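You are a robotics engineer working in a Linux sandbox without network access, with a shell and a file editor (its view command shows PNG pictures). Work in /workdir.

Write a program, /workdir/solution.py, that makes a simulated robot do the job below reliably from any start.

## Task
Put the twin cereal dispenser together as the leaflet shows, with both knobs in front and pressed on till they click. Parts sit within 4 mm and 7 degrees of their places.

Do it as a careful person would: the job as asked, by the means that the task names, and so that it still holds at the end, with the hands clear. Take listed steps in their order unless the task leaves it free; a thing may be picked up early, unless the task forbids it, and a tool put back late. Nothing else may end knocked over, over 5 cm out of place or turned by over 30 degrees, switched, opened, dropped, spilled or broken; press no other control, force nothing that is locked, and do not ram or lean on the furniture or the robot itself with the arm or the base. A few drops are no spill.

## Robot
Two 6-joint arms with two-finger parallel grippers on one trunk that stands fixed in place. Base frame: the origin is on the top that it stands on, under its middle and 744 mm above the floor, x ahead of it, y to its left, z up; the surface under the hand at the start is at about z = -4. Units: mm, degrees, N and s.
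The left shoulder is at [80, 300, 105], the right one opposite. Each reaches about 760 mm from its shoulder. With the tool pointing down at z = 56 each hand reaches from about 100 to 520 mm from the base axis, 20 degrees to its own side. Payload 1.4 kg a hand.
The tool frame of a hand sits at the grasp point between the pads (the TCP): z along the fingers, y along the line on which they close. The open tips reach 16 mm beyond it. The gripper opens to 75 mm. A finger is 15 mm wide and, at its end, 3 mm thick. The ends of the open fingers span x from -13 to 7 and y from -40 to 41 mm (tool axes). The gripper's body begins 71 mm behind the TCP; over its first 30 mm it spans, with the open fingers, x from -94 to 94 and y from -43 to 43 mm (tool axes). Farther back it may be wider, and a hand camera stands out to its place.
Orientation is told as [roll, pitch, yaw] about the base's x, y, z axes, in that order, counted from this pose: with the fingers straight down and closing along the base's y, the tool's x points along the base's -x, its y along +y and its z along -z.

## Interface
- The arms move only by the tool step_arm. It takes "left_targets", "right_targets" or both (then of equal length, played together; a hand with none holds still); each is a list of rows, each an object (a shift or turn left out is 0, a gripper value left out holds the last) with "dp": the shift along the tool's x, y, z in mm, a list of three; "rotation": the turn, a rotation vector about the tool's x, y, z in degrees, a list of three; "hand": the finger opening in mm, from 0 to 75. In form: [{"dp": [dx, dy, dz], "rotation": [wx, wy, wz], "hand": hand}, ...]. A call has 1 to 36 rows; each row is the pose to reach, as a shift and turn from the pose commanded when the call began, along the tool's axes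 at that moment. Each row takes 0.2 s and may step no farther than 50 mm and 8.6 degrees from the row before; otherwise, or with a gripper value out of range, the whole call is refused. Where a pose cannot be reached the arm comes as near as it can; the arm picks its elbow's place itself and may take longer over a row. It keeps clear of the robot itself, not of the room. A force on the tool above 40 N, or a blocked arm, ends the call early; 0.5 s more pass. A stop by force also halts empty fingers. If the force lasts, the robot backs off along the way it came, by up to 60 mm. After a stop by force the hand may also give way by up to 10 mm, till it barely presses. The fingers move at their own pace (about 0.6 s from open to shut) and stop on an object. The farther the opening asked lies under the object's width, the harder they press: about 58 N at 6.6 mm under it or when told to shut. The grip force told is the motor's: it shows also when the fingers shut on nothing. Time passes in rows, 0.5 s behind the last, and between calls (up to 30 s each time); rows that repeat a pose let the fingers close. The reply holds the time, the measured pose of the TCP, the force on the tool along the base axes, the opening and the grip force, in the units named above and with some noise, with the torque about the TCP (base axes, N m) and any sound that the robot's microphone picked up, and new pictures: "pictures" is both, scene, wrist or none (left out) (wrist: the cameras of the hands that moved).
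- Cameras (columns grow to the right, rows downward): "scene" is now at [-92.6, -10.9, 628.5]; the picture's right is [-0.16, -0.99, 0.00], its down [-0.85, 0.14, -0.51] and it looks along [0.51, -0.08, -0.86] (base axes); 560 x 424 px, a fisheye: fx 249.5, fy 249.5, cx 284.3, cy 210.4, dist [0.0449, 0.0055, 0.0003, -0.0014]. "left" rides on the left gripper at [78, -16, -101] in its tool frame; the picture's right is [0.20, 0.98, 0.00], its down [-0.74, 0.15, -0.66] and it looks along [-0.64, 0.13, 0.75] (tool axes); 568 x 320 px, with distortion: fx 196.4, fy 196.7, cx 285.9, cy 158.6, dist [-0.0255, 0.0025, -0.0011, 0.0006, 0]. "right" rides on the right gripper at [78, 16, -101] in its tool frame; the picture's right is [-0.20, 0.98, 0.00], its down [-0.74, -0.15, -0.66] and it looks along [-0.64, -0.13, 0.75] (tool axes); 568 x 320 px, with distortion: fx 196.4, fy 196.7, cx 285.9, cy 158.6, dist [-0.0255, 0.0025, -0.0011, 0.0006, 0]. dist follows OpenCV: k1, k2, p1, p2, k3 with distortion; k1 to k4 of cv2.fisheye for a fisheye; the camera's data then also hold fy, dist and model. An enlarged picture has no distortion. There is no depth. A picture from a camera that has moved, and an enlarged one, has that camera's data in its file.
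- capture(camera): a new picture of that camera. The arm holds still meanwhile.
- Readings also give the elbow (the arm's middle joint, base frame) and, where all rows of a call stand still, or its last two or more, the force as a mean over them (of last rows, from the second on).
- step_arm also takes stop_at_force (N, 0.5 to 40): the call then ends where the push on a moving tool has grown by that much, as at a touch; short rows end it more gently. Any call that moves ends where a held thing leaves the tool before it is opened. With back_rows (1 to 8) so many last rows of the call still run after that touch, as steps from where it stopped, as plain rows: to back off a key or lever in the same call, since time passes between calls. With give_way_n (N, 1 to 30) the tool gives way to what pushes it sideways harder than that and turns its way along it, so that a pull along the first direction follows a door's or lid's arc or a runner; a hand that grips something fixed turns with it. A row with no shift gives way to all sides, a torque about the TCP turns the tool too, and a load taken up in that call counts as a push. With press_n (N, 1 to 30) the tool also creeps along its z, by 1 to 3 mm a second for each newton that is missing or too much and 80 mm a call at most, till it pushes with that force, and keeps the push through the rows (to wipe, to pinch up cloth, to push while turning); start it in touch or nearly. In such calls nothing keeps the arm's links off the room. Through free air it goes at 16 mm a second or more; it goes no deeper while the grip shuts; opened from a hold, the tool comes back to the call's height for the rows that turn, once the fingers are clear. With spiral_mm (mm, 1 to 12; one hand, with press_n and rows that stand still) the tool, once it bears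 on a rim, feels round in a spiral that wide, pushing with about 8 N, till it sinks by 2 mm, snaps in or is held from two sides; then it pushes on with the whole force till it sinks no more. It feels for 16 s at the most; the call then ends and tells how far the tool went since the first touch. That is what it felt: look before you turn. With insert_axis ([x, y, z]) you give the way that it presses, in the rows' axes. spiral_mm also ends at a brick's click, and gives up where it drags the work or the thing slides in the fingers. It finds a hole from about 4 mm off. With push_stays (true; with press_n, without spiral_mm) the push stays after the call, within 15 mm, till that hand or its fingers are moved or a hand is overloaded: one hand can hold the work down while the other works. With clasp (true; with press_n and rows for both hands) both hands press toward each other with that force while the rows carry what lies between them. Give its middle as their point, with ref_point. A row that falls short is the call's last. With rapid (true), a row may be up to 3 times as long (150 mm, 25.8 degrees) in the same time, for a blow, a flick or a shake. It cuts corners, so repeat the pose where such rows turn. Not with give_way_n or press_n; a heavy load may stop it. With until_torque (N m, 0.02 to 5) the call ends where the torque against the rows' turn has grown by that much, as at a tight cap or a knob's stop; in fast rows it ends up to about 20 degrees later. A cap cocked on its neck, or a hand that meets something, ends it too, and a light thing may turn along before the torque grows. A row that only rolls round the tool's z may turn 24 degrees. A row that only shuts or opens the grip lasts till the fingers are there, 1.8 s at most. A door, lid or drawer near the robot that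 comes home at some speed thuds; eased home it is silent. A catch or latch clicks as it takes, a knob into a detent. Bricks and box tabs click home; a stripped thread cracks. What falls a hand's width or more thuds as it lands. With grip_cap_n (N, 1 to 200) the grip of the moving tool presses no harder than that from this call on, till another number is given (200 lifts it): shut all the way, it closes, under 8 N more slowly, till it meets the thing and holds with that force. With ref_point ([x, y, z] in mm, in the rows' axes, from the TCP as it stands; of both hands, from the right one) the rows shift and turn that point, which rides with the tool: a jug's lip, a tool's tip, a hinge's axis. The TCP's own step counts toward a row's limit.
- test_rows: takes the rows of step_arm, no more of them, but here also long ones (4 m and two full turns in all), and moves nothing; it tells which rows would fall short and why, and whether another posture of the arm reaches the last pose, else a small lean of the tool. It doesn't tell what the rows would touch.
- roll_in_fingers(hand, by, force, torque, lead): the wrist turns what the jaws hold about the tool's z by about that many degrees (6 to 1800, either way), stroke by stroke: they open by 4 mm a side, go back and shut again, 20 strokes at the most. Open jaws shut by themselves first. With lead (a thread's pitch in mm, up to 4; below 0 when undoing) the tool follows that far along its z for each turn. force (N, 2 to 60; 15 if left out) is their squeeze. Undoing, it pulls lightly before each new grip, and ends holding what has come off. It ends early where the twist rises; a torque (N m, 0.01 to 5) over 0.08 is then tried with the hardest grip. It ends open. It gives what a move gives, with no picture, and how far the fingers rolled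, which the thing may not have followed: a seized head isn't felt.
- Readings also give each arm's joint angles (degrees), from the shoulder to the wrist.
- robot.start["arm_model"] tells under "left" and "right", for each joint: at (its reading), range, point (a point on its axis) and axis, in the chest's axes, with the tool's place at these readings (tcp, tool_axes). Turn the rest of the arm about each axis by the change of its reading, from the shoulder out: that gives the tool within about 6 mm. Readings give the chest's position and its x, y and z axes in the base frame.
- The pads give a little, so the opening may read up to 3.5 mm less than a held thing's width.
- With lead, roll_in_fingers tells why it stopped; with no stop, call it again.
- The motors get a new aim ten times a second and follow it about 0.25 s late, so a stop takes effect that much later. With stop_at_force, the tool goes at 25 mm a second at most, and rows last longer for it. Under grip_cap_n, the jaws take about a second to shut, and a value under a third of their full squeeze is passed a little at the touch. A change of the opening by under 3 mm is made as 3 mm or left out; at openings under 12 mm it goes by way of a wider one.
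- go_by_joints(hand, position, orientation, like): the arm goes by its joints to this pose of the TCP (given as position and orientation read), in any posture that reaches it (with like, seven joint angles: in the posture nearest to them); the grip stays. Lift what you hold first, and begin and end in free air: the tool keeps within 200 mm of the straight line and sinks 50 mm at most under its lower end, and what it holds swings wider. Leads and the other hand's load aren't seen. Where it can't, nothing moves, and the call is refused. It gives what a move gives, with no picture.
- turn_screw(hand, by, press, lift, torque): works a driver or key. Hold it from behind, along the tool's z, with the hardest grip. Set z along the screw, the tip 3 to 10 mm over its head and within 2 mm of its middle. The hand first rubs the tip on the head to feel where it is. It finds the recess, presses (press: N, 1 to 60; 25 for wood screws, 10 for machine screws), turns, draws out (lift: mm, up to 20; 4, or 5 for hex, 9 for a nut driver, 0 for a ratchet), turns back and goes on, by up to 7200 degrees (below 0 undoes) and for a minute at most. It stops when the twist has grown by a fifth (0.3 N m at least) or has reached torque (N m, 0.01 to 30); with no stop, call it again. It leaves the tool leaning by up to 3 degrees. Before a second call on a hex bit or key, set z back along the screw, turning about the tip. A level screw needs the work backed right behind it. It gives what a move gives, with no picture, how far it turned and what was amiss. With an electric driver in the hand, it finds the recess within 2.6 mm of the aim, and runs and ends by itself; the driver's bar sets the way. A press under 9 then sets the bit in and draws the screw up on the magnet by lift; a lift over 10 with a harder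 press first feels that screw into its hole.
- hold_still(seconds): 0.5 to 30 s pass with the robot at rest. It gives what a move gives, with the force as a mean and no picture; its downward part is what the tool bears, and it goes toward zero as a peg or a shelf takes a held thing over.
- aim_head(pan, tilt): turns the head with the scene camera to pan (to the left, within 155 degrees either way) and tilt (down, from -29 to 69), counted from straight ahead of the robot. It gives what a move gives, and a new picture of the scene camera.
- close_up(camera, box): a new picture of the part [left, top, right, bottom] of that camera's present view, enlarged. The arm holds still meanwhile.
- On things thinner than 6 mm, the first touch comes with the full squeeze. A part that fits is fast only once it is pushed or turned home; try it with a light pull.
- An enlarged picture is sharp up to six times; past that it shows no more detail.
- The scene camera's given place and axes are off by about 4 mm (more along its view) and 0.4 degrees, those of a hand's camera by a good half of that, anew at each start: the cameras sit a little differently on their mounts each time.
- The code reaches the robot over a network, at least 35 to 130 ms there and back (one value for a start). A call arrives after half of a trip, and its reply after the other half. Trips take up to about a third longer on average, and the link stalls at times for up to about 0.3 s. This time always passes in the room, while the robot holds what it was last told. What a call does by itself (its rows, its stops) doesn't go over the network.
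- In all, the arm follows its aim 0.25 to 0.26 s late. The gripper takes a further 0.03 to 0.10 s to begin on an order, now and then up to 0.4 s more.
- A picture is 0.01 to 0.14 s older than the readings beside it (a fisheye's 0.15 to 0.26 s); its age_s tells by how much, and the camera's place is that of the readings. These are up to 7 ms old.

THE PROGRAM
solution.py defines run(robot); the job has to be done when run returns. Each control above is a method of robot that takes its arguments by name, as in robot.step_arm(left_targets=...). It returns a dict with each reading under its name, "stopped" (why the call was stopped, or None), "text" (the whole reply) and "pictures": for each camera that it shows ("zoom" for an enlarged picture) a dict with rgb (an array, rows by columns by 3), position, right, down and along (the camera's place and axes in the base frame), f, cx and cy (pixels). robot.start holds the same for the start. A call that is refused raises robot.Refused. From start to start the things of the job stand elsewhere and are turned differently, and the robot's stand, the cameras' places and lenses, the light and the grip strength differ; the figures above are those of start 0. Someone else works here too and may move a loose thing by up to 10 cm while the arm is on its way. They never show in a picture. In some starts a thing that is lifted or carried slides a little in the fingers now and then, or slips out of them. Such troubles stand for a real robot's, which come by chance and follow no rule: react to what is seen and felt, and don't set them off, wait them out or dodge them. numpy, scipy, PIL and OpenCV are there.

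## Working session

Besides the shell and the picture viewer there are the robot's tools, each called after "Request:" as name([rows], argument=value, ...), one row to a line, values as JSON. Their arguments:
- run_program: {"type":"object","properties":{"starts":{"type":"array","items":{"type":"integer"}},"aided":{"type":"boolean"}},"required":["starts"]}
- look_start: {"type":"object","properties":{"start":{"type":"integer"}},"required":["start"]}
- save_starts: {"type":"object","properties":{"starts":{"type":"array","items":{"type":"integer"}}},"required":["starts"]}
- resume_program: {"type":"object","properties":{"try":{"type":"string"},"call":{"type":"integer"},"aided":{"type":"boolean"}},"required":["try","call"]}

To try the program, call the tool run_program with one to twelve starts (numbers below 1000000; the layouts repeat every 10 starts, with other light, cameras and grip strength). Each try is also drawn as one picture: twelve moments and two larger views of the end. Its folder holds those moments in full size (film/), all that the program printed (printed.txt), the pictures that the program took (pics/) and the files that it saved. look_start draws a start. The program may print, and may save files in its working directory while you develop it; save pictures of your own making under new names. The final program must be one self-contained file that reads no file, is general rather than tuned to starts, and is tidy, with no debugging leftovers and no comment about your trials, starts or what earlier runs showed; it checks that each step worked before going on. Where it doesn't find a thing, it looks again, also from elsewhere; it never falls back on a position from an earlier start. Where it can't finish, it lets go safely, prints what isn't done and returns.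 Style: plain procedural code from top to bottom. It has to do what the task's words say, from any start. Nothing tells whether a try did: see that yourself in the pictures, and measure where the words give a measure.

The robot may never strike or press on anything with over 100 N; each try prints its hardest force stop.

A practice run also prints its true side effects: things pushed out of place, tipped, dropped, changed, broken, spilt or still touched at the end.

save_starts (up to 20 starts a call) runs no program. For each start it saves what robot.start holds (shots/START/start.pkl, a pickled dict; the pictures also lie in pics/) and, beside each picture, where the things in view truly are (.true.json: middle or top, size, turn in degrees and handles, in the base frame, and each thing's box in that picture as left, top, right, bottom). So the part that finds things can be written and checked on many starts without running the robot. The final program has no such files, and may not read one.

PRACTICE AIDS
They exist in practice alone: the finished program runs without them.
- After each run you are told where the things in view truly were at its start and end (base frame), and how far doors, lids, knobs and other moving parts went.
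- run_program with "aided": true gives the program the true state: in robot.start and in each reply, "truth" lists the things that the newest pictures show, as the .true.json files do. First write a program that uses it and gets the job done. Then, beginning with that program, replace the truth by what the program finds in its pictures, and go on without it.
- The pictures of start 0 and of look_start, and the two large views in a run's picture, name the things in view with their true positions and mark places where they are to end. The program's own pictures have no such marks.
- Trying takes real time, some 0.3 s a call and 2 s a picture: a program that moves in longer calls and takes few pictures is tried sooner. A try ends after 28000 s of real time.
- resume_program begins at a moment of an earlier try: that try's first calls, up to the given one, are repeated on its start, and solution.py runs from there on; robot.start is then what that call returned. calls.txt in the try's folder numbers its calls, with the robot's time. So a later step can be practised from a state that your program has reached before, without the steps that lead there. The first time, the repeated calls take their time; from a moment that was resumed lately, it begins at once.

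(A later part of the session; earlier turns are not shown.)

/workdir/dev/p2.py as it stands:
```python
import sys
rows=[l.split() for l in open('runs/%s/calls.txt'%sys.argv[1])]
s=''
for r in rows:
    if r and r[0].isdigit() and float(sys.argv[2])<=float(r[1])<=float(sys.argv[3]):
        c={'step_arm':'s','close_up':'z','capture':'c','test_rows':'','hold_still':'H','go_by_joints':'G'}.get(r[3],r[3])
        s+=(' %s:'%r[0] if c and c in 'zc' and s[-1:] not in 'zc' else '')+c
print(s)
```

```bash
cd /workdir; cat src/c_parts.py src/g_find.py
```

```text
# ---------------------------------------------------------------- the parts

ROUND = ('wheel', 'knob')
SHELVES = (12.0, 113.0)
HOLES = ((-8.0, 64.5), (-8.0, -64.5))


def stand_bodies():
    (x, y), half, plate = HOLES[0], 24.4, (106, 113)
    bars = [box((x - half, x + half), ys, plate) for ys in ((-126, -y - half), (half - y, y - half), (y + half, 126))]
    return bars + [box((-50.6, x - half), (-126, 126), plate), box((x + half, 75), (-126, 126), plate),
                   box((63, 75), (-124.3, 124.3), (12, 106)), box((-80, 80), (-135, 135), (0, 12))]


def chute_bodies():
    outline = ((5.7, 18.5), (25.9, 18.5), (25.9, 62), (9, 62), (5.7, 55))
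    cheek = np.array([[x, y, z] for x in (25.6, 29) for y, z in outline])
    half = [box((-29, 29), (25.9, 29), (18.5, 62)), box((25.6, 29), (-5.7, 5.7), (18.5, 40.2)),
            cheek, cheek * [1, -1, 1]]
    return [body for one in half for body in around(one, 2)] + around(box((-22.9, 20), (20, 22.9), (0, 18.5)), 4)


def wheel_bodies():
    shaft = along_x(ring(3.6, -51.3), ring(5.05, -49.8), ring(5.05, 32.65))
    return around(box((-23.3, 23.3), (3, 22.8), (-1.4, 1.4)), 6, (1, 0, 0)) + [shaft]


def knob_bodies():
    angles = np.radians([-30, -10, 0, 10, 30])
    lobe = [[x, r * np.cos(a), r * np.sin(a)] for x, radius in ((-12, 17.2), (-10, 19.2), (12, 19.2))
            for a, r in zip(angles, radius - 1.85 * (1 - np.cos(6 * angles)))]
    return around(np.array(lobe + [[-12, -4, 0], [12, -4, 0]]), 6, (1, 0, 0))


def hopper_shape():
    """Clear walls, through which the throat and the coloured band at the top show."""
    funnel = np.vstack([rounded_square(55.3, 5.4, 149.8), rounded_square(55, 5.3, 49.6), rounded_square(32.4, 2, 12.3)])
    collar = np.vstack([rounded_square(32.4, 2, 0), rounded_square(32.4, 2, 12.3)])
    band = around(box((53, 54), (-50, 50), (141.5, 149.3)), 4)
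    loops = [rounded_square(55.3, 5.4, 140.9), rounded_square(25.9, 5.4, 8.6)]
    return make_shape([funnel, collar] + band, 4, (0, 1), loops)


def lid_bodies():
    return [np.vstack([rounded_square(56, 6.8, 7), rounded_square(56, 6.8, 10), rounded_square(54, 4.8, 12)]),
            np.vstack([rounded_square(50, 4, 0), rounded_square(50, 4, 7)]),
            np.vstack([ring(12.8, 12), ring(12.8, 31), ring(10.8, 33)])]


def resting_poses(kind, tilts):
    """The part upright and tilted in these ways, on the table and with its middle over the origin."""
    surfaces = [(SHAPES[kind]['surface'] @ rot(tilt).T, tilt) for tilt in [(0, 0, 0)] + tilts]
    return [pose([*-surface.mean(0)[:2], -surface[:, 2].min()], tilt) for surface, tilt in surfaces]


def turns(count, axis):
    return np.array([pose(turn=np.multiply(axis, 360 * k / count)) for k in range(count)])


SHAPES = {'stand': make_shape(stand_bodies(), 6), 'chute': make_shape(chute_bodies(), 3),
          'wheel': make_shape(wheel_bodies(), 3), 'hopper': hopper_shape(), 'lid': make_shape(lid_bodies(), 4),
          'knob': make_shape(knob_bodies(), 2, (), [along_x(ring(5.6, 12, 16))] * 2)}
TUMBLES = {'chute': [(0, 90, 0), (90, 0, 0), (180, 0, 0)], 'knob': [(0, 90, 0), (0, -90, 0)],
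           'hopper': [(0, 90, 0), (180, 0, 0)]}
RESTS = {kind: resting_poses(kind, TUMBLES.get(kind, [])) for kind in SHAPES}
SYMMETRIES = {'stand': turns(1, (0, 0, 1)), 'chute': turns(2, (0, 0, 1)), 'wheel': turns(6, (1, 0, 0)),
              'knob': turns(6, (1, 0, 0)), 'hopper': turns(4, (0, 0, 1)), 'lid': turns(4, (0, 0, 1))}

# ---------------------------------------------------------------- finding things

TABLE_X, TABLE_Y = (40, 660), (-500, 740)
FLAT_TOPPED = ('stand', 'lid')
RECOGNISED, CERTAIN = 0.35, 0.5


def cells_of(view, points):
    """Row and column of the pixel that each point falls on, or of the nearest border pixel."""
    pixels = np.clip(project(view, points) + 0.5, 0, view['size'] - 1).astype(int)
    return pixels[..., 1], pixels[..., 0]


def uncovered(view, frames):
    """Mask of the picture without its border and without what the frames' shapes cover."""
    mask = np.zeros(view['size'][::-1], np.uint8)
    mask[2:-2, 2:-2] = 1
    for frame in frames:
        for body in frame['shape']['bodies']:
            corners = apply(where(frame), body)
            if apply(inv(where(view['camera'])), corners)[:, 2].min() > 20:
                cv2.fillConvexPoly(mask, cv2.convexHull(project(view, corners).astype(np.int32)), 0)
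    return cv2.erode(mask, np.ones((5, 5))) > 0


def has_colour_of(view, kind):
    """Mask of the pixels whose colour, compared with the table's, may be that of this kind."""
    spots = box(range(140, 500, 15), range(-380, 620, 15), (0,))
    table = np.median(view['smooth'][cells_of(view, spots[in_picture(view, project(view, spots))])], axis=0)
    red, green, blue = ((view['smooth'] + 4) / (table + 4)).transpose(2, 0, 1)
    if kind == 'table':
        return (red > 0.5) & (abs(green / red - 0.95) < 0.17) & (blue < 1.3 * red)
    if kind == 'wheel':
        return (green < 0.6 * red) & (red > 0.2)
    return green < 0.5 if kind in ('chute', 'lid') else green > 0.3


def edge_maps(view, reach):
    """For 16 directions: how much more of an edge there is near each pixel than in other directions."""
    gx, gy = view['slopes']
    maps = []
    for angle in np.float32(np.arange(16) * np.pi / 16):
        c, s = np.cos(angle), np.sin(angle)
        power = np.clip(norm(gx * c + gy * s, axis=2) - 2.5 * norm(gx * s - gy * c, axis=2), 0, None)
        near = cv2.dilate(power ** 2 / (power ** 2 + 0.012 ** 2), np.ones((2 * reach + 1,) * 2))
        maps.append(cv2.GaussianBlur(near, (0, 0), 0.5 * reach))
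    return np.array(maps) - np.mean(maps, axis=0)


def period(kind, rest):
    """After how many degrees of turning on the table a part looks the same again."""
    return 360 / sum(np.allclose((rest @ turn)[2], rest[2], atol=0.01) for turn in SYMMETRIES[kind])


def on_table(thing, shift, turn, rise=0):
    """The spread of a thing that slides and turns on the table, and tilts if it lies propped, in its own axes."""
    tilt = 4 * thing['propped']
    return np.kron(np.eye(2), thing['T'][:3, :3].T) @ np.diag([shift, shift, rise + 0.7 * tilt, tilt, tilt, turn])


def inside(frames, points, depth=0):
    """Which points lie deeper than this in one of the frames' shapes."""
    depths = [depth_in(frame['shape']['solids'], apply(inv(where(frame)), points)) for frame in frames]
    return np.max(depths, axis=0) > depth


def spots_in_view(job, view, radius, level, height):
    """A grid of spots on the table, or on the flat tops at this level; for a hand's camera only those near it."""
    spots = box(np.arange(*TABLE_X, radius / 11), np.arange(*TABLE_Y, radius / 11), (0,))
    if level:
        tops = [thing for thing in job['things'] if thing['kind'] in FLAT_TOPPED]
        spots = spots[inside(tops, spots + [0, 0, level - 4])]
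    if view['camera']['parent']:
        spots = spots[norm(spots - where(view['camera'])[:3, 3], axis=1) < 600]
    spots = spots[~inside(job['fixtures'], spots + [0, 0, 100], radius / 2)]
    return spots[in_picture(view, project(view, spots + [0, 0, height]))]


def outline_scores(view, maps, kind, rest, spots):
    """For each heading, the spot of a small patch where a kind's outline best meets the edges, with its score."""
    for heading in np.arange(0, period(kind, rest), 15 if kind == 'knob' else 7.5):
        probe = make_thing(kind, pose(spots.mean(0), [0, 0, heading]) @ rest)
        points, _, normals, _ = visible_edges(view, probe)
        if len(points) >= 30:
            few = np.linspace(0, len(points) - 1, 100).astype(int)
            bins = np.round(bearing(normals[few].T) * 16 / 180).astype(int) % 16
            scores = maps[(bins, *cells_of(view, points[few] + (spots - spots.mean(0))[:, None]))].mean(1)
            yield scores.max(), pose(spots[scores.argmax()], [0, 0, heading])


def likely_spots(job, view, kind, rest):
    """Tries a kind's outline, in one way of resting, wherever the colours allow it; gives scores and spots."""
    surface = apply(rest, SHAPES[kind]['surface'])
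    radius, level = max(33.0, norm(surface[:, :2], axis=1).max()), round(surface[:, 2].min())
    grid = spots_in_view(job, view, radius, level, surface[:, 2].mean())
    if len(grid) < 20:
        return []
    free = uncovered(view, [frame for frame in everything(job) if not level or frame.get('kind') not in FLAT_TOPPED])
    coloured, bare = (free & has_colour_of(view, what) for what in (kind, 'table'))
    scale = view['f'] / norm(grid.mean(0) - where(view['camera'])[:3, 3])
    maps = free * edge_maps(view, max(1, round(0.6 * radius / 11 * scale)))
    edgy, results = maps.max(0), []
    patch = np.unique(grid // (20 * radius / 11), axis=0, return_inverse=True)[1].ravel()
    for spots in (grid[patch == k] for k in np.unique(patch)):
        cells = cells_of(view, spots[:, None] + surface[::len(surface) // 40])
        shown = np.maximum(free[cells].mean(1), 0.6)
        spots = spots[(coloured[cells].mean(1) > 0.35 * shown) & (edgy[cells].mean(1) > 0.18 * shown)]
        if not level:
            beside = cells_of(view, spots[:, None] + ring(radius + 14, 8, 16))
            spots = spots[bare[beside].sum(1) > (0.6 if kind == 'knob' else 0.3) * free[beside].sum(1)]
        if len(spots):
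            results += outline_scores(view, maps, kind, rest, spots)
    return sorted(results, key=lambda result: -result[0])


def likeness(job, view, thing):
    """The share of a thing's edges that the view shows, averaged so that all sides of it have to show.

    Hoppers and knobs have many faint edges and get an allowance, a knob as far as it glints.
    """
    points, pixels, normals, outline = visible_edges(view, thing, everything(job))
    kind, surface = thing['kind'], thing['shape']['surface']
    if len(points) < 4 or (kind != 'stand' and inside([job['stand']], apply(where(thing), surface), 4).any()):
        return 0.0
    unit = precision(view, points)
    places, strength = edges_nearby(view, pixels, normals, max(5, int(4 * unit.mean())))
    match = (strength * np.exp(-0.5 * (places / unit / 1.2) ** 2)).max(1)
    weights = np.where(outline, 1.0, 0.6) * np.clip(ring(1, 0, 12)[:, :2] @ normals.T, 0, None) ** 4
    within = view['smooth'][cells_of(view, apply(where(thing), 0.7 * surface))].mean(1)
    glint = np.mean(abs(within - np.median(within))) / (within.mean() + 25)
    if_hidden, allowance = {'knob': (0.12, min(1.4 * glint, 0.09)), 'hopper': (0.22, 0.06)}.get(kind, (0.28, 0))
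    sides = (weights @ match + 2.5 * if_hidden) / (weights.sum(1) + 2.5)
    return np.exp(np.log(sides + 0.05).mean()) - 0.05 + allowance


def best_fit(job, view, thing, poses, *spread):
    """Fits a thing from each pose, a round part also end for end; leaves it at its best likeness, and gives that."""
    results, tries = [], 150 if thing['kind'] == 'stand' else 40
    for T in poses:
        thing['T'] = T
        for turn in turns(2 if thing['kind'] in ROUND else 1, (0, 0, 1)):
            thing['T'] = thing['T'] @ turn
            fit([view], [thing], [(thing, on_table(thing, *spread))], everything(job), tries)
            results.append((likeness(job, view, thing), thing['T']))
    share, thing['T'] = max(results, key=lambda result: result[0])
    return share


def is_apart(thing, others, distance):
    return all(norm((middle(other) - middle(thing)) * [1, 1, 0.5]) > distance for other in others)


def doubt_about(job, thing):
    """How much better a thing has to fit as it lies propped, or lies where a find has come to nothing before."""
    letdowns = sum(norm(middle(thing) - point) < 15 for point in job['doubtful'])
    return 0.12 * thing['propped'] + 0.08 * min(letdowns, 2)


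def candidates(job, views, kind, rests, levels):
    """What may be things of a kind in the views, the likeliest first, each with the spot that it rests on."""
    size, results = np.ptp(SHAPES[kind]['corners'], axis=0)[:2].max(), []
    for view, rest, level in itertools.product(views, rests, levels):
        tried, raised = [], pose([0, 0, level]) @ rest
        for score, spot in likely_spots(job, view, kind, raised):
            is_new = all(norm(spot[:3, 3] - other[:3, 3]) > min(size / 3, 28) for other in tried)
            if is_new and len(tried) < (2 if level else 5):
                tried.append(spot)
                for propped in {False, kind in job['dropped']}:
                    thing = make_thing(kind, spot @ raised, propped)
                    share = best_fit(job, view, thing, [thing['T']], 2 + size / 50, 4)
                    results.append((score + share - doubt_about(job, thing), thing, thing['T'] @ inv(rest)))
    return [result[1:] for result in sorted(results, key=lambda result: -result[0])]


def check_closely(job, name, thing, spot, rests):
    """Fits a candidate to an enlarged picture in each way that it may rest; a dropped knob may lean any way."""
    kind, view = thing['kind'], take_view(job, name, extent(thing, 12))
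    poses = [spot @ pose(turn=[0, 0, heading]) @ rest for rest in rests
             for heading in np.arange(0, period(kind, rest), 30 if kind == 'knob' else 90)]
    options = [(thing, poses)]
    if kind == 'knob' and kind in job['dropped']:
        leanings = [pose(middle(thing) + [0, 0, 4], turn) for turn in Rotation.random(80, job['dice']).as_matrix()]
        options.append((dict(thing, propped=True), leanings))
    for option, poses in options:
        share = best_fit(job, view, option, poses, *((7, 2, 8) if kind == 'stand' else (4, 6)))
        option.update(view=view, likeness=share, share=share - doubt_about(job, option))
    return max((option for option, _ in options), key=lambda option: option['share'])


def search(job, views, name, kind, count, rests, levels=(0,)):
    """Up to so many things of a kind that the views show, each checked in an enlarged picture."""
    apart, checked, found = np.ptp(SHAPES[kind]['corners'], axis=0)[:2].max() / 2 + 15, [], []
    for thing, spot in candidates(job, views, kind, rests, levels):
        certain = [other for other in checked if other['share'] > CERTAIN]
        if len(certain) >= count or len(checked) >= 8:
            break
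        if is_apart(thing, job['things'] + certain, apart) and is_apart(thing, checked, 6):
            checked.append(check_closely(job, name, thing, spot, rests))
    for thing in sorted(checked, key=lambda thing: -thing['share']):
        if thing['share'] > RECOGNISED and is_apart(thing, found, apart):
            found.append(thing)
    return found[:count]


def survey(job):
    """Enlarged pictures of the table's right, middle and left from the head."""
    return [take_view(job, 'scene', box((110, 560), (y - 210, y + 210), (0, 100))) for y in (-240, 110, 470)]


def clearest_line(views, T, offsets, span):
    """Of the lines along a pose's y at these offsets along its x: the best edge's strength and offset."""
    points = apply(T, box(offsets, np.linspace(*span, 60), (0,))).reshape(len(offsets), 60, 3)
    strength = 0
    for view in views:
        pixels = project(view, points)
        run = np.gradient(pixels, axis=1)
        run /= norm(run, axis=2, keepdims=True) + 1e-9
        gx, gy = (sample(slope, pixels) for slope in view['slopes'])
        across = norm(gx * run[..., 1:] - gy * run[..., :1], axis=2)
        power = np.clip(across - 3 * norm(gx * run[..., :1] + gy * run[..., 1:], axis=2), 0, None)
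        ahead = (points - view['position']) @ view['along'] > 0.5 * norm(points - view['position'], axis=2)
        shown = ahead & view['free'][cells_of(view, points)]
        strength = strength + (shown * power ** 2 / (power ** 2 + 0.03 ** 2)).sum(1)
    return strength.max(), offsets[strength.argmax()]


def table_outline(job, views):
    """The table's heading as a pose, and in its axes the near, right and left edge."""
    views = [dict(view, free=uncovered(view, everything(job))) for view in views]
    behind, beside = np.arange(-250, 0, 2), np.arange(420, 1100, 2)
    (_, near), heading = max((clearest_line(views, pose(turn=[0, 0, heading]), behind, (-450, 600)), heading)
                             for heading in np.arange(-30, 30, 0.4))
    right, left = (clearest_line(views, pose(turn=[0, 0, heading + 90]), sign * beside, (-near - 500, -near))[1]
                   for sign in (-1, 1))
    return pose(turn=[0, 0, heading]), near, right, left
```

```bash
cd /workdir; cat src/h_plan.py; python3 dev/p2.py 038_start706 760 3200 | cut -c1-1500
```

```text
# ---------------------------------------------------------------- planning

FAR = 40.0
STAND_OFF = 45.0
LIFT = 30.0
JOINT_MARGIN = 6.0
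SEATS = {'chute': ('stand', [(x, y, 95) for x, y in HOLES]), 'wheel': ('chute', [(0, 0, 45.25)]),
         'knob': ('wheel', [(-47, 0, 0)]), 'hopper': ('chute', [(0, 0, 54)]), 'lid': ('hopper', [(0, 0, 143)])}
SEAT_DEPTH = {'chute': 18.5, 'wheel': 37.0, 'knob': 16.5, 'hopper': 8.0, 'lid': 7.0}
# Ways to hold a part: its width, the point that the fingers aim at, how far their tips pass
# that point along x and z, the tool's headings, and its least and greatest lean.
GRIPS = {'chute': [(58, (0, 0, 42), (8, 0, 6), (0, 90), (-180, 179))]
         + [(3.3, (-14, y, 56), (0, 0, 8), (0, 90), (-10, 11)) for y in (-27.4, 27.4)],
         'wheel': [(25, (0, 0, 18.5), (11, 0, 11), (0, 180), (-15, 58))],
         'knob': [(38.4, (0, 0, 0), (3, 0, 7), (0, 180), (-180, 179)), (24, (0, 0, 0), (5, 0, 5), (90, 270), (-30, 29)),
                  (44.0, (1, 0, 0), (3, 0, 7), (150, 210, 330, 390), (-40, 41))],
         'hopper': [(3.5, (0, y, 144), (14, 0, 14), (0,), (-15, 64)) for y in (-53.5, 53.5)]
         + [(3.4, (0, y, 144), (0, 0, 6), (0,), (-32.5, -16)) for y in (-53.5, 53.5)]
         + [(64.8, (0, 0, 4), (-12, 0, 4), (0,), (-232.5, -89))],
         'lid': [(25.6, (0, 0, 27), (7, 0, 7), (0, -30, 30), (-15, 58))]}
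USUAL_LEAN = {'chute': 25, 'wheel': 25, 'knob': 45, 'hopper': 45, 'lid': 45}


def transformed(poses, points):
    return points @ poses[..., :3, :3].swapaxes(-1, -2) + poses[..., None, :3, 3]


def distance_to(shape, poses, points):
    """Least distance, up to FAR, of each set of points from a shape at one pose or at one pose each."""
    local = transformed(np.linalg.inv(poses), points)
    near = ((local > shape['corners'].min(0) - FAR) & (local < shape['corners'].max(0) + FAR)).all(-1)
    distance = np.full(near.shape, FAR)
    distance[near] = -depth_in(shape['solids'], local[near])
    return distance.min(-1)


def clearances(job, arm, postures, gap, spared=None):
    """For each posture, how near the arm and its load come to the table, to the arm itself and to each other thing."""
    links = link_poses(arm['side'], np.atleast_2d(postures))
    parts = [arm['hand']['shape']['surface']]
    parts += [finger['shape']['surface'] + [0, sign * gap / 2, 0] for finger, sign in zip(arm['fingers'], (1, -1))]
    if arm['load'] is not None and arm['load'] is not spared:
        parts.append(apply(arm['load']['T'], arm['load']['shape']['surface']))
    hand = transformed(links[:, 6], np.vstack(parts))
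    points = np.concatenate([hand] + [transformed(links[:, k], arm['links'][k]['shape']['surface']) for k in (2, 3)], 1)
    distances = [points[..., 2].min(1)] + [distance_to(arm['links'][k]['shape'], links[:, k], hand) - 8 for k in (0, 1)]
    low, high = points.min(1) - FAR, points.max(1) + FAR
    for frame in job['things'] + job['fixtures'] + limbs(job['arms'][OTHER[arm['side']]]):
        corners = extent(frame, 0)
        near = ((corners.max(0) > low) & (corners.min(0) < high)).all(1)
        distances.append(np.full(len(links), FAR))
        if near.any() and frame is not spared and frame is not arm['load']:
            distances[-1][near] = distance_to(frame['shape'], where(frame), points[near])
    return np.transpose(distances)


def steps(start, goal, size):
    return np.linspace(start, goal, 2 + int(norm(goal - start) / size))[1:]


def steps_along(route, size):
    return np.vstack([steps(a, b, size) for a, b in zip(route, route[1:])])


def shortened(route, is_free, margin):
    """Leaves out the corners of a route, or pulls them in, as far as the way stays free."""
    for share in (0.6, 0.4, 0.25):
        for k in range(len(route) - 2, 0, -1):
            before, corner, after = route[k - 1:k + 2]
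            if is_free(before, after, margin):
                del route[k]
                continue
            nearest = min(steps(before, after, 5), key=lambda posture: norm(posture - corner))
            corner = corner + share * (nearest - corner)
            if is_free(before, corner, margin) and is_free(corner, after, margin):
                route[k] = corner
    return route


def find_route(job, arm, goal):
    """Postures that lead to the goal and, but for the very ends, keep as clear of things as can be; or None."""
    ends = np.array([arm['posture'], goal])
    at_ends, least_room = clearances(job, arm, ends, arm['gap']), min(0, joint_room(ends).min() - 1)

    def is_free(a, b, margin):
        postures = steps(a, b, margin / 6)
        from_ends = norm(postures[:, None] - ends, axis=2, keepdims=True)
        needed = np.minimum(margin, (np.minimum(at_ends, 15) - 3 + margin / 30 * from_ends).min(1))
        thirds = (slice(k, None, 3) for k in range(min(3, len(postures))))
        return joint_room(postures).min() > least_room and all(
            (clearances(job, arm, postures[third], arm['gap']) > needed[third]).all() for third in thirds)

    trees = [[[end]] for end in ends]
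    for margin, attempt in itertools.product((25, 18, 12, 8), range(300)):
        if attempt == 0 and is_free(*ends, margin):
            return steps(*ends, 3)
        grown, other = trees[attempt % 2], trees[1 - attempt % 2]
        branch = grown[job['dice'].integers(len(grown))]
        via = job['dice'].uniform(0, 0.8) * (ends.mean(0) - branch[-1]) + job['dice'].normal([0, -15, -8, 0, 0, 0], 16)
        via = branch[-1] + job['dice'].uniform(0.1, 1) * via
        if joint_room(via) > JOINT_MARGIN and abs(via[4]) < 70 and is_free(branch[-1], via, margin):
            grown.append(branch + [via])
            for partner in sorted(other, key=lambda path: len(path) + norm(path[-1] - via) / 20)[:3]:
                if is_free(via, partner[-1], margin):
                    route = (grown[-1] + partner[::-1])[::-1 if attempt % 2 else 1]
                    return steps_along(shortened(route, is_free, margin), 3)
    return None


def effort(job, arm, route):
    """Grows with how far and how high a route carries the hand, and with how near it comes to things."""
    nearness = np.maximum(0, 25 - clearances(job, arm, route, arm['gap']).min(1))
    return (forward(arm['side'], route)[:, 2, 3] + 12 * nearness).sum()


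def is_assembled(job, thing):
    return any(frame is job['stand'] for frame in lineage(thing))


def free_seats(job, kind):
    """Seats that wait for a part of this kind, as frames on the part that takes it."""
    holder_kind, spots = SEATS[kind]
    seats = [make_frame(pose(spot, [-rotvec(holder['T'])[0] if kind == 'knob' else 0, 0, 0]), holder)
             for holder in job['things'] if holder['kind'] == holder_kind and is_assembled(job, holder)
             for spot in spots]
    fitted = [where(thing)[:3, 3] for thing in job['things'] if thing['kind'] == kind and is_assembled(job, thing)]
    return [seat for seat in seats if all(norm(where(seat)[:3, 3] - spot) > 40 for spot in fitted)]


def off_seat(kind, seat, distance):
    """The part's pose so far before its seat: in front of it for a knob, else above."""
    return where(seat) @ pose([-distance, 0, 0] if kind == 'knob' else [0, 0, distance])


def grasps(kind):
    """Tool poses on a part in its own axes, each with its width and with how unusual it is."""
    for width, aim, beyond, headings, leans in GRIPS[kind]:
        for heading, lean in itertools.product(headings, np.arange(*leans, 2.5)):
            way = rot([0, -lean, 0]) @ [0, 0, -1]
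            tool = tool_pose(aim + beyond * way / abs(way).max(), 0, lean) @ pose([0, 0, -15])
            oddness = abs(lean - USUAL_LEAN[kind]) + max(0, heading - 30) + abs(width - GRIPS[kind][0][0])
            yield pose(turn=[0, 0, heading]) @ tool, width, oddness


GRASPS = {kind: [np.array(column) for column in zip(*grasps(kind))] for kind in GRIPS}


def backed_off(tools, distance, part, widths):
    """Tool poses drawn back along the fingers and upwards, or out of the part's mouth if they are astride its wall."""
    out = (0.2 if part['parent'] else 1.5) * np.where(np.less(widths, 4)[..., None], where(part)[:3, 2], [0, 0, 1])
    closing, ahead = tools[..., :3, 1], tools[..., :3, 2]
    way = out - ahead - (out * closing).sum(-1, keepdims=True) * closing
    result = tools.copy()
    result[..., :3, 3] += distance * way / norm(way, axis=-1, keepdims=True)
    return result


def ways_to_hold(job, arm, kind, seat):
    """For each grasp of a part at a seat or on a spot: the postures there and next to it, and a merit."""
    tools, widths, oddness = GRASPS[kind]
    at = where(seat) @ tools
    before = off_seat(kind, seat, SEAT_DEPTH[kind] + 20) @ tools if seat['parent'] else pose([0, 0, LIFT]) @ at
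    postures = joints_for(arm['side'], np.stack([at, backed_off(at, STAND_OFF, seat, widths), before], axis=1))
    room = np.minimum(joint_room(motor_angles(arm, postures)) + [2, 6, 6], 78 - abs(postures[..., 4])).min(1)
    lowest = transformed(at, np.vstack([limb['shape']['corners'] for limb in limbs(arm)[4:]]))[..., 2].min(1)
    merit = np.minimum(room, 14) - 0.01 * abs(postures[:, 0, 4:]).sum(1) - (0.15 if seat['parent'] else 0.01) * oddness
    turn = inv(job['stand']['T']) @ where(seat)
    turned_round = kind not in ROUND and turn[2, 2] > 0.9 and abs(bearing(turn[:, 0])) > 180 / len(SYMMETRIES[kind])
    merit += seat.get('worth', 0) - 10 * turned_round
    for posture in job['tried']:
        merit -= 4 * (norm(postures[:, 0] - posture, axis=1) < 12)
    usable = (room > JOINT_MARGIN - 1) & (lowest > 3.5) & (oddness < (45 if seat['parent'] else np.inf))
    return {'arm': arm, 'seat': seat, 'postures': postures, 'merit': np.where(usable, merit, -np.inf),
            'free': {}, 'refusals': {}}


def free_room(job, thing, end, k):
    """How much room the open hand has with grasp k at one end of a part's way."""
    if k not in end['free']:
        gap = min(75, GRASPS[thing['kind']][1][k] + 16)
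        allowance = 6 if end['seat']['parent'] else 0
        end['free'][k] = clearances(job, end['arm'], end['postures'][k], gap, thing).min() + allowance
    return end['free'][k]


def refusals_at(job, end, k):
    if k not in end['refusals']:
        end['refusals'][k] = refusals(job, end['arm'], end['postures'][k])
    return end['refusals'][k]


def plan_transfer(job, thing, origin, ends):
    """The arm, grasp and end that leave most room at both ends of a part's way, or None."""
    kind, best = thing['kind'], None
    starts = [ways_to_hold(job, arm, kind, make_frame(origin @ turn))
              for arm in job['arms'].values() for turn in SYMMETRIES[kind]]
    pairs = [(start, end) for start in starts for end in ends if start['arm'] is end['arm']]
    merits = np.array([start['merit'] + end['merit'] - 14 for start, end in pairs])
    for pair, k in np.argwhere(np.isfinite(merits))[np.argsort(-merits[np.isfinite(merits)])]:
        (start, end), merit = pairs[pair], merits[pair, k]
        if best and merit <= best['merit'] + 0.5:
            break
        if any(free_room(job, thing, one, k) < 3.5 for one in (start, end)):
            continue
        merit -= max(0, (7 if kind in ROUND else 14) - min(start['free'][k], end['free'][k]))
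        for one in (start, end):
            if merit > (best['merit'] if best else -np.inf):
                merit -= refusals_at(job, one, k) if refusals_at(job, one, k) < 12 else np.inf
        if merit > (best['merit'] if best else -np.inf):
            best = {'merit': merit, 'thing': thing, 'arm': end['arm'], 'grasp': k,
                    'origin': start['seat']['T'], 'postures': start['postures'][k], 'seat': end['seat']}
    return best


def ends_at(job, kind, seat):
    return [ways_to_hold(job, arm, kind, seat) for arm in job['arms'].values()]


def free_spots(job, thing):
    """Random poses in which a part can rest on the table, well away from everything else."""
    rests = RESTS[thing['kind']]
    others = [frame for frame in job['things'] + job['fixtures'] if frame is not thing]
    for x, y, heading in job['dice'].uniform((140, -380, -180), (500, 500, 180), (4000, 3)):
        T = pose([x, y, 0], [0, 0, heading]) @ rests[job['dice'].integers(len(rests) + 1) % len(rests)]
        surface = apply(T, thing['shape']['surface'])
        if all(distance_to(other['shape'], where(other), surface) > 38 for other in others):
            yield make_frame(T)


def plan_next_move(job, thing, seat):
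    """Takes a part straight to its seat if that goes well, else to a spot from which fewer moves lead there, or any."""
    ends, spots = ends_at(job, thing['kind'], seat), free_spots(job, thing)
    for good_enough in (5, -3, -11, -20, -40, -60):
        plan = plan_transfer(job, thing, thing['T'], ends)
        if plan and plan['merit'] > good_enough:
            return plan
        stops = [(spot, plan_transfer(job, thing, spot['T'], ends)) for spot in itertools.islice(spots, 90)]
        for spot, onward in stops:
            if onward:
                ends += ends_at(job, thing['kind'], dict(spot, worth=onward['merit'] - 18))
    for spot in itertools.islice(spots, 400):
        ends += ends_at(job, thing['kind'], dict(spot, worth=-80))
    return plan_transfer(job, thing, thing['T'], ends)


def spot_for_load(job, arm):
    """A free spot on which the hand can put its load down, at best so that it can go on from there to a seat."""
    thing, options = arm['load'], []
    seated = ends_at(job, thing['kind'], free_seats(job, thing['kind'])[0])
    for spot in free_spots(job, thing):
        end, k = ways_to_hold(job, arm, thing['kind'], spot), thing['grasp']
        if np.isfinite(end['merit'][k]) and free_room(job, thing, end, k) > 3.5 and not refusals_at(job, end, k):
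            onward = plan_transfer(job, thing, spot['T'], seated)
            options.append((end['merit'][k] + (onward['merit'] if onward else -20), spot['T']))
        if len(options) > 15:
            break
    if not options:
        raise Setback(f"there is no room to put the {thing['kind']} down")
    return max(options, key=lambda option: option[0])[1]
zzzzzzzzs 578:czzzzzczzss 589:czzzzzzzzss 600:czzzzzzzzss 611:czzzzzzzzss 1023:cs 1025:cssssssss 1034:cssHs 1039:zzzzzzzzzzzzzzs 1054:czzzzzzzzsH 1918:zzzzzzzzzzzzzzs 1933:czzzzzzzzss 1944:czzzzzzzzss 1955:czzzzzzzzss 1966:czzzzzzzzsss 1978:czzzzzzzzss 1989:zzzzzzzzzzzzzzs 2004:czzzzzzzzss 2015:czzzzzzzzss 2026:czzzzzzzzss 2037:czzzzzzzzssss 2128:cssHsss 2135:zzzzzzzzzzzzzzs 2150:czzzzzzzzss 2161:czzzzzzzzss 2172:czzzzzzzzsss 2184:czzzzzzzzssss 2517:zcssHs 2523:zzzzzzzzzzzzzzs 2538:czzzzzzzzss 2549:czzzzzzzzss 2560:czzzzzzzzss 2571:czzzzzzzcsss 2583:czzzzzzzzss 2594:zzzzzzzzzzzzzzs 2609:czzzzczzzss 2620:czzzzzzzzss 2631:czzzzzzzzsH 3489:zzzzzzzzzzzzzzs 3504:czzzzzzzzsH 4299:zzzzzzzzzzzzzzs 4314:czzzzzczzss 4325:czzzczzzzss 4336:czzzzzzzzss 4347:czzzzzzczsss 4359:cczczzcczsss 4371:czzzzczzzsss 4687:zcssHss 4694:zzzzzzzzzzzzzzs 4709:czzzzzzzzss 4720:czzzzzzzzss 4731:czzzzzzzzss 4742:czzzzzzzzsss 4754:czzzzzzzzsss 5170:cssHs 5175:zzzzzzzzzzzzzzs 5190:czzzzzzzzss 5201:czzzzzzzzss 5212:czzzzzzzzss 5559:zcssHs 5565:zzzzzzzzzzzzzzs 5580:czzzzzzzzss 5591:czzzzzzzzss 5602:czzzzzzzzss 5613:czzczzzzzs 5623:zzzzzzzzzzzzzzs 5638:czzzzzzzzss 5649:czzzzzzzzss 5660:czzzzzzzzss 5671:czzzzzzzzsss 5683:czzzzzzzzss 5694:zzzzzzzzzzzzzzs 5709:czzzzzzzzss 5720:czzzzzzzzss 5731:czss 6213:css 6216:css 6219:cs 6221:csssssssHs 6231:zzzzzzzzzzzzzzs 6246:czzczzzzzss 6257:czzzzzzzzss 6268:czzzzzzzzss 6279:czzzzzzczsss 6291:cczzzczzzssss 6304:czzzzzzzzss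 6315:zzzzzzzzzzzzzzs 6330:czzzzzzzzss 6341:czzzzzzzz
```

```bash
cd /workdir; cat src/j_job.py
```

```text
# ---------------------------------------------------------------- the job

# How far a part may be shifted and turned from where it is thought to be: in the hand, and in its seat.
HELD = {'chute': [2, 0.7, 3.5, 0.7, 2.5, 0.7], 'wheel': [2, 0.7, 3.5, 3, 2.5, 0.7], 'knob': [2, 0.7, 3.5, 3, 1.5, 0.4],
        'hopper': [3, 2, 3.5, 1.5, 2, 0.7], 'lid': [2, 0.7, 3.5, 0.7, 2.5, 2]}
SEATED = {'stand': [1, 1, 0, 0, 0, 0.5], 'chute': [0.8, 0.8, 0.4, 0.5, 0.5, 1.2],
          'wheel': [1.2, 0.5, 0.4, 10, 0.7, 0.7], 'knob': [2, 0.4, 0.4, 10, 1, 1],
          'hopper': [1, 1, 1, 1, 1, 1.5], 'lid': [1.5, 1.5, 1.5, 1.5, 1.5, 1.5]}
WELL_SEEN = {'chute': 0.38, 'wheel': 0.45, 'knob': 0.33, 'hopper': 0.45, 'lid': 0.47}
NUDGES = ((0.0, 0), (0.0, 0), (-1.6, 0), (1.6, 0), (0, 1.5), (0, -1.5), (-3.2, 0), (3.2, 0))


def loose_parts(job, kind=None):
    return [thing for thing in job['things'] if not is_assembled(job, thing) and kind in (None, thing['kind'])]


def missing(job, kind):
    return 2 - sum(thing['kind'] == kind for thing in job['things'])


def forget(job, thing):
    job['things'] = [other for other in job['things'] if other is not thing]


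def distrust(job, thing):
    """Has a thing sought anew, with a bias against the place where it seemed to be."""
    thing['distrusted'] = True
    job['doubtful'].append(middle(thing))


def seek_stand(job):
    """Finds the stand; gives how far above the table it seems to be."""
    found = search(dict(job, things=loose_parts(job)), survey(job), 'scene', 'stand', 1, RESTS['stand'])
    if not found:
        raise Setback('the stand is not to be seen')
    job['stand'].update(found[0], T=pose([0, 0, -found[0]['T'][2, 3]]) @ found[0]['T'])
    return found[0]['T'][2, 3]


def seek_parts(job, name, views, tumbled=True):
    """Seeks the missing parts in a camera's views; small ones that were dropped also on the flat tops."""
    for kind in ('chute', 'wheel', 'hopper', 'lid', 'knob'):
        if missing(job, kind):
            job['things'] += search(job, views, name, kind, missing(job, kind), RESTS[kind][:None if tumbled else 1],
                                    (0, *SHELVES) if kind in job['dropped'] and kind != 'hopper' else (0,))


def aim_head(job, pan, tilt):
    picture = call(job, 'aim_head', pan=pan, tilt=tilt)['pictures']['scene']
    job['cameras']['scene'] = make_view(picture, make_frame(pose([0, 0, 8]) @ told_pose(picture)))
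    return take_view(job, 'scene')


def fence_in(job):
    """Keeps the arms off the walls at the table's ends, and off what stands at its back."""
    T, near, right, left = table_outline(job, [aim_head(job, pan, 45) for pan in (-90, 90)])
    note('table', bearing(T[:, 0]), near, right, left)
    wall = make_shape([box((0, 1000), (-1500, 1500), (0, 1200))], 300)
    job['walls'] = [make_frame(np.eye(4), make_frame(T @ pose(turn=[0, 0, heading]) @ pose([distance, 0, 0])), wall)
                    for heading, distance in ((0, near + 670), (-90, -right - 10), (90, left - 10))]
    job['fixtures'] += job['walls']


def correct_walls(job, thing):
    """Sets the walls back by a little where a part seems to lie in them."""
    for wall, most in zip(job['walls'], (50, 25, 25)):
        depth = apply(inv(where(wall['parent'])) @ where(thing), thing['shape']['corners'])[:, 0].max()
        wall['T'] = pose([np.clip(depth, 0, most) if thing['likeness'] > CERTAIN or depth < 25 else 0, 0, 0])


def find_everything(job, pan):
    """Finds the stand and the parts from the head, and levels the head's camera on them."""
    head, job['things'] = aim_head(job, pan, 55)['camera'], []
    head['T'] = pose([0, 0, -seek_stand(job)]) @ head['T']
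    job['things'].append(job['stand'])
    seek_parts(job, 'scene', survey(job), False)
    free = [(head, [0, 0, 3, 0.4, 0.4, 0.4])] + [(thing, [4, 4, 0, 0, 0, 2]) for thing in job['things']]
    for _ in range(4):
        fit([thing['view'] for thing in job['things']], job['things'], free, everything(job), 0)
    seek_parts(job, 'scene', survey(job), False)


def is_still_there(job, thing):
    """Looks at a thing from the head, unless most of it is hidden from there."""
    wide = job['cameras']['scene']
    if len(visible_edges(wide, thing, everything(job))[0]) <= 0.35 * len(visible_edges(wide, thing)[0]):
        return True
    return best_fit(job, take_view(job, 'scene', extent(thing, 12)), thing, [thing['T']], 3, 5) > RECOGNISED


def check_stand(job):
    if not is_still_there(job, job['stand']):
        park_both(job)
        seek_stand(job)


def take_stock(job, kind):
    """Checks that all is where it was, and seeks what is not: a part of this kind also with the hands' cameras."""
    park_both(job)
    for thing in loose_parts(job):
        if thing.get('distrusted') or not is_still_there(job, thing):
            forget(job, thing)
    check_stand(job)
    if len(job['things']) <= 2 * len(SEATS):
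        seek_parts(job, 'scene', survey(job))
    for y, x in itertools.product((-330, -90, 150, 390, 600), (480, 260)):
        arm = job['arms']['left' if y > 0 else 'right']
        if not loose_parts(job, kind) and watch(job, arm, np.array([x, y, 0]), (280, 400), (50, 80)):
            seek_parts(job, arm['side'], [take_view(job, arm['side'])])
            park(job, arm)


def calibrate(job, arm):
    """Learns where the hand's camera sits and how far the arm is from its readings."""
    side, stand = arm['side'], job['stand']
    camera, front = job['cameras'][side]['camera'], apply(stand['T'], [-40, 0, 60])
    for rise in (47, 22):
        if not any(watch(job, arm, front, (350 - 7 * slack, 350 + 7 * slack), (rise - slack, rise + slack))
                   for slack in (7, 16, 26)):
            raise Setback(f'the {side} hand cannot look at the stand')
        view = take_view(job, side, apply(arm['hand']['T'], box((-20, 8), (-55, 55), (-25, 20))))
        fit([view], arm['fingers'], [(camera, [2.5, 2.5, 3.5, 0.15, 0.15, 0.15])], arm['fingers'], 120)
        view = take_view(job, side)
        if not sum(measure(job, [view], [(stand, np.zeros(6))], tries, 0.38) for tries in (300, 400)):
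            raise Setback('the stand is not where it was')


def get_ready(job):
    """Raises the hands, finds the things and tunes both arms to what the head sees."""
    fence_in(job)
    for arm in job['arms'].values():
        move_to(job, arm, tool_pose(arm['hand']['T'][:3, 3] + [0, 0, 110], 0, 30), 15)
    for pan in (10, 0, 20, 5):
        try:
            park_both(job)
            find_everything(job, pan)
            vs_truth(job)
            for arm in job['arms'].values():
                calibrate(job, arm)
                park(job, arm)
            return
        except Setback as setback:
            note('SETBACK', setback)
            print(f'Looking again: {setback}.')
    raise Failure('the stand could not be made out')


def look_at_part(job, arm, thing, from_afar):
    """Measures a loose part from the hand; once the head has found it there twice, a poor fit close by will do."""
    kind, views = thing['kind'], [take_view(job, arm['side'], extent(thing, 14))]
    if from_afar and 'dist' not in views[0]:
        views.append(take_view(job, arm['side']))
    for slack in (0, 5, 10) if from_afar else (0,):
        enough = WELL_SEEN[kind] if slack or thing['width'] == GRIPS[kind][0][0] else min(WELL_SEEN.values())
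        if measure(job, views, [(thing, on_table(thing, 3 + slack, 5))], 90 + 30 * slack, enough, slack):
            return
    confirmed = any(norm(middle(thing) - point) < 10 for point in job['doubtful'])
    if not (confirmed and measure(job, views, [(thing, on_table(thing, 3, 5))], 0, 0.6 * WELL_SEEN[kind])):
        raise Setback(f'a {kind} is not where it was')


def has_hold_of(arm, thing):
    return max(thing['width'] - 5, 1.2) < arm['gap'] < thing['width'] + 3


def grip(job, arm, thing, grasp):
    """Takes the open fingers round the part, looking on the way, and shuts them."""
    for start, end in ((STAND_OFF, 25), (25, 0), (12, 0), (12, 0)):
        look_at_part(job, arm, thing, start == STAND_OFF)
        tool = where(thing) @ grasp
        if norm(offset(tool, arm['hand']['T'])[:3]) < 2:
            break
        glide(job, arm, *(backed_off(tool, way, thing, thing['width']) for way in (start, end)), 3 if end else 1.3)
    set_gap(job, arm, 0)
    if not has_hold_of(arm, thing):
        raise Setback(f"the fingers did not get hold of the {thing['kind']}")
    arm['load'], thing['propped'] = thing, False
    thing.update(parent=arm['hand'], T=inv(moved(grasp, offset(tool, arm['hand']['T']) * [1, 0, 1, 0, 1, 0])))


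def look_at_load(job, arm):
    thing = arm['load']
    view = take_view(job, arm['side'], extent(thing, 10))
    if not any(measure(job, [view], [(thing, doubt * np.array(HELD[thing['kind']]))]) for doubt in (1, 2.5)):
        raise Setback(f"the {thing['kind']} is not to be seen in the hand")


def draw_back(job, arm, distance):
    """Lifts the held part, or draws it to the front if it is a knob up at its shaft."""
    T = where(arm['load'])
    way = -T[:3, 0] if arm['load']['kind'] == 'knob' and T[2, 3] > SHELVES[1] + 21 else np.eye(3)[2]
    move_to(job, arm, pose(distance * way) @ arm['hand']['T'])


def pick(job, plan):
    """Goes to a part, grips and lifts it, and sees how it lies in the hand."""
    arm, thing = plan['arm'], plan['thing']
    grasp, width, _ = (column[plan['grasp']] for column in GRASPS[thing['kind']])
    thing.update(T=plan['origin'], grasp=plan['grasp'], width=width)
    travel(job, arm, plan['postures'][1], width + 17)
    try:
        grip(job, arm, thing, grasp)
    except Setback:
        if not arm['adrift']:
            distrust(job, thing)
        set_gap(job, arm, width + 17)
        move_to(job, arm, backed_off(arm['hand']['T'], 30, thing, width))
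        raise
    draw_back(job, arm, LIFT)
    look_at_load(job, arm)


def cameras_on(job, arm, seat):
    """Brings a free hand's camera to bear on a seat, if it can; gives the cameras that look at it."""
    watching = any(watch(job, arm, where(seat)[:3, 3], (240, far), (0, 35), squint)
                   for squint in (0, 30, 40, 45) for far in (360, 480))
    note('watching', watching, arm['posture'].round())
    return ['scene', arm['side']] if watching else ['scene']


def views_of_seat(job, thing, seat, cameras):
    mouth = apply(off_seat(thing['kind'], seat, SEAT_DEPTH[thing['kind']]), box(*[(-55, 55)] * 3))
    return [take_view(job, name, np.vstack([mouth, extent(thing, 6)])) for name in cameras]


def holders_of(seat):
    return [(holder, SEATED[holder['kind']]) for holder in lineage(seat['parent'])]


def fit_alone(job, views, thing, spread):
    """Fits a part by itself, where large things cannot outweigh it; keeps the result if it is clearly better."""
    fits = []
    for tries, handicap in ((0, 0), (150, 0.01)):
        found, _ = fit(views, [thing], [(thing, spread)], everything(job), tries)
        fits.append((found[0] - handicap, thing['T']))
    thing['T'] = max(fits, key=lambda result: result[0])[1]


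def look_at_seat(job, thing, seat, cameras):
    """Measures a held part and what it is to sit on; gives how it lies to its seat, whose roll follows a round part."""
    views, spread = views_of_seat(job, thing, seat, cameras), np.array(HELD[thing['kind']])
    if not any(measure(job, views, [(thing, doubt * spread)] + holders_of(seat)) for doubt in (1, 2.5)):
        raise Setback(f"the {thing['kind']} is not to be seen at its seat")
    fit_alone(job, views, thing, 2 * spread)
    if not any(likeness(job, view, holder) > RECOGNISED for holder in lineage(seat['parent']) for view in views):
        raise Setback('the dispenser is not where it was')
    if thing['kind'] in ROUND:
        seat['T'] = seat['T'] @ pose(turn=[offset(where(seat), where(thing))[3], 0, 0])
    return offset(where(seat), where(thing))


def check_seat(job, thing, seat, cameras):
    """Takes a part that was let go as seated, unless the pictures show it askew or not at all."""
    kind, views, fits = thing['kind'], views_of_seat(job, thing, seat, cameras), []
    thing.update(T=seat['T'], parent=seat['parent'])
    measure(job, views, holders_of(seat)[::-1] + [(thing, SEATED[kind])])
    for change in [np.zeros(6), *job['dice'].normal([0, 0, 4, 0, 0, 0], 4.5, (5, 6))]:
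        thing['T'] = moved(seat['T'], change)
        for spread in ([4] * 6, [2] * 6) if fits else (SEATED[kind],):
            found, _ = fit(views, [thing], [(thing, spread)], everything(job), 60)
        fits.append((found[0] - (0.06 if fits else 0), offset(seat['T'], thing['T'])))
    share, miss = max(fits, key=lambda result: result[0])
    note('seated', kind, miss, fits[0][0], max(f[0] for f in fits[1:]))
    in_place = share > SEEN and norm(miss[:3]) < 4 and norm(miss[4 if kind in ROUND else 3:]) < 3.5
    if not ('snap' in job['heard'] if kind == 'knob' else in_place):
        thing.update(T=moved(where(seat), miss), parent=None)
        raise Setback(f'the {kind} does not sit in its place')
    thing['T'] = moved(seat['T'], miss * ([1, 0, 0, 1, 0, 0] if kind in ROUND else [1, 1, 0, 0, 0, 1]))


def line_up(job, arm, thing, seat, aside, cameras):
    """Brings the held part just before its seat, and so far aside, till the pictures show it there."""
    kind = thing['kind']
    for attempt in range(10):
        distance = SEAT_DEPTH[kind] + (4 if attempt else 11)
        start, goal = (off_seat(kind, seat, d) @ pose(aside) @ inv(thing['T']) for d in (distance + 9, distance))
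        glide(job, arm, start, goal, 0.5 if attempt else 2)
        look_at_seat(job, thing, seat, cameras)
        miss = offset(off_seat(kind, seat, SEAT_DEPTH[kind] + 4) @ pose(aside), where(thing))
        note('line_up', kind, miss)
        sideways = np.delete(miss[:3], 0 if kind == 'knob' else 2)
        if max(norm(sideways) / 0.7, norm(miss[:3]) / 2.2, norm(miss[3:]) / 1.2) < max(1, attempt / 3):
            return
    raise Setback(f'the {kind} cannot be lined up')


def let_go(job, arm, holder):
    thing, arm['load'] = arm['load'], None
    attach(thing, holder)
    play(job, arm, [arm['angles'] + arm['sag']])
    set_gap(job, arm, thing['width'] + 12)
    move_to(job, arm, backed_off(arm['hand']['T'], STAND_OFF, thing, thing['width']))


def press_on(job, arm, knob):
    """Pushes the knob ever harder, and downwards too so that the stand stays put; tells whether it clicked."""
    rest, start = arm['angles'] + arm['sag'], where(knob)[:3, 3]
    for force in range(6, 35, 2):
        if 'snap' in job['heard'] or norm(where(knob)[:3, 3] - start) > 15 or norm(arm['force']) > 35:
            break
        push = job['stand']['T'][:3, :3] @ [force, 0, -min(0.9 * force, 18)]
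        play(job, arm, [rest + lead_for_force(arm, start, push)] * 3)
        note('press', force, where(knob)[:3, 3] - start, arm['force'])
    play(job, arm, steps(arm['command'], rest, 1))
    return 'snap' in job['heard']


def insert(job, arm, thing, seat, cameras):
    """Lines the part up and puts it in; where it does not go in, tries again a little aside."""
    kind = thing['kind']
    axis = 0 if kind == 'knob' else 2
    for nudge in NUDGES:
        line_up(job, arm, thing, seat, np.insert(nudge, axis, 0) + [0, 0, 0.6], cameras)
        checkpoint(job, 'lined')
        job['heard'] = ''
        go_on(job, arm, (where(seat) - off_seat(kind, seat, SEAT_DEPTH[kind] + 9))[:3, 3])
        note('down', kind, offset(where(seat), where(thing)), arm['force'])
        short = abs(look_at_seat(job, thing, seat, cameras)[axis])
        note('short', short)
        if press_on(job, arm, thing) if kind == 'knob' and short < 11 else short < 3.8:
            return
        draw_back(job, arm, SEAT_DEPTH[kind] + 15 - short)
    raise Setback(f'the {kind} does not go in')


def place(job, plan):
    """Carries the held part to its seat and puts it in, with the other hand's camera looking on."""
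    arm, thing, seat = plan['arm'], plan['thing'], plan['seat']
    kind = thing['kind']
    travel(job, arm, joints_for(arm['side'], off_seat(kind, seat, SEAT_DEPTH[kind] + 22) @ inv(thing['T'])))
    cameras = [arm['side']] + cameras_on(job, job['arms'][OTHER[arm['side']]], seat)
    look_at_seat(job, thing, seat, cameras)
    insert(job, arm, thing, seat, cameras)
    let_go(job, arm, seat['parent'])
    check_seat(job, thing, seat, cameras)


def put_down(job, arm, spot):
    thing = arm['load']
    travel(job, arm, joints_for(arm['side'], pose([0, 0, LIFT]) @ spot @ inv(thing['T'])))
    measure(job, [take_view(job, arm['side'])], [(thing, HELD[thing['kind']])])
    glide(job, arm, *(pose([0, 0, height]) @ spot @ inv(thing['T']) for height in (25, 10)), 2)
    go_on(job, arm, [0, 0, -15])
    let_go(job, arm, None)
    thing['T'] = spot


def install(job, kind):
    """Takes one more part of this kind a step nearer to its seat."""
    for _ in range(3):
        take_stock(job, kind)
        if loose_parts(job, kind):
            break
        job['doubtful'] = []
    else:
        raise Failure(f'no loose {kind} is to be found')
    seat = free_seats(job, kind)[0]
    side = apply(inv(job['stand']['T']), where(seat)[:3, 3])[1]
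    thing = max(loose_parts(job, kind), key=lambda thing: side * thing['T'][1, 3])
    correct_walls(job, thing)
    plan = plan_next_move(job, thing, seat)
    if plan is None:
        distrust(job, thing)
        raise Setback(f'a {kind} lay so that no hand could take it')
    note('plan', kind, plan['arm']['side'], plan['merit'], np.degrees(np.arccos(-GRASPS[kind][0][plan['grasp']][2, 2])), thing['T'][:2, 3].round(), where(plan['seat'])[:3, 3].round())
    job['tried'].append(plan['postures'][0])
    pick(job, plan)
    if plan['seat']['parent']:
        place(job, plan)
    else:
        put_down(job, plan['arm'], plan['seat']['T'])


def free_hand(job, arm):
    """Puts down what the hand still holds; if that has slipped out, draws the hand away from it."""
    thing = arm['load']
    if thing is None:
        return
    if has_hold_of(arm, thing):
        if clearances(job, arm, arm['posture'], arm['gap']).min() < 3:
            draw_back(job, arm, SEAT_DEPTH[thing['kind']] + 10)
        check_stand(job)
        put_down(job, arm, spot_for_load(job, arm))
        forget(job, thing)
        return
    attach(thing, None)
    arm['load'], away = None, backed_off(arm['hand']['T'], 30, thing, thing['width'])
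    job['dropped'].append(thing['kind'])
    seats = [seat for seat in free_seats(job, thing['kind']) if norm(offset(where(seat), thing['T'])[:2]) < 25]
    if not seats:
        forget(job, thing)
    if clearances(job, arm, joints_for(arm['side'], away), 12, thing).min() > 10:
        set_gap(job, arm, arm['gap'] + 12)
        move_to(job, arm, away)
    for seat in seats:
        park_both(job)
        check_seat(job, thing, seat, cameras_on(job, arm, seat))


def assemble(job, kind):
    """Seats both parts of a kind, beginning anew after a setback."""
    job['tried'] = []
    for _ in range(18):
        try:
            for arm in job['arms'].values():
                free_hand(job, arm)
            checkpoint(job, kind)
            if free_seats(job, kind):
                install(job, kind)
        except (Setback, job['robot'].Refused) as setback:
            note('SETBACK', setback)
            print(f'Trying again: {setback}.')
            call(job, 'hold_still', seconds=2)
        if not free_seats(job, kind):
            return
    raise Failure(f'a {kind} could not be seated')


def run(robot):
    job = make_job(robot)
    to_do = list(SEATS)
    try:
        get_ready(job)
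        while to_do:
            assemble(job, to_do[0])
            to_do.pop(0)
    except (Failure, Setback, robot.Refused) as trouble:
        note('SETBACK final', trouble)
        print(f"Not done: the {'s, '.join(to_do)}s, as {trouble}.")
    for step, arm in itertools.product((free_hand, park), job['arms'].values()):
        try:
            step(job, arm)
        except (Setback, robot.Refused) as trouble:
            print(f"The {arm['side']} hand is not clear: {trouble}.")
```

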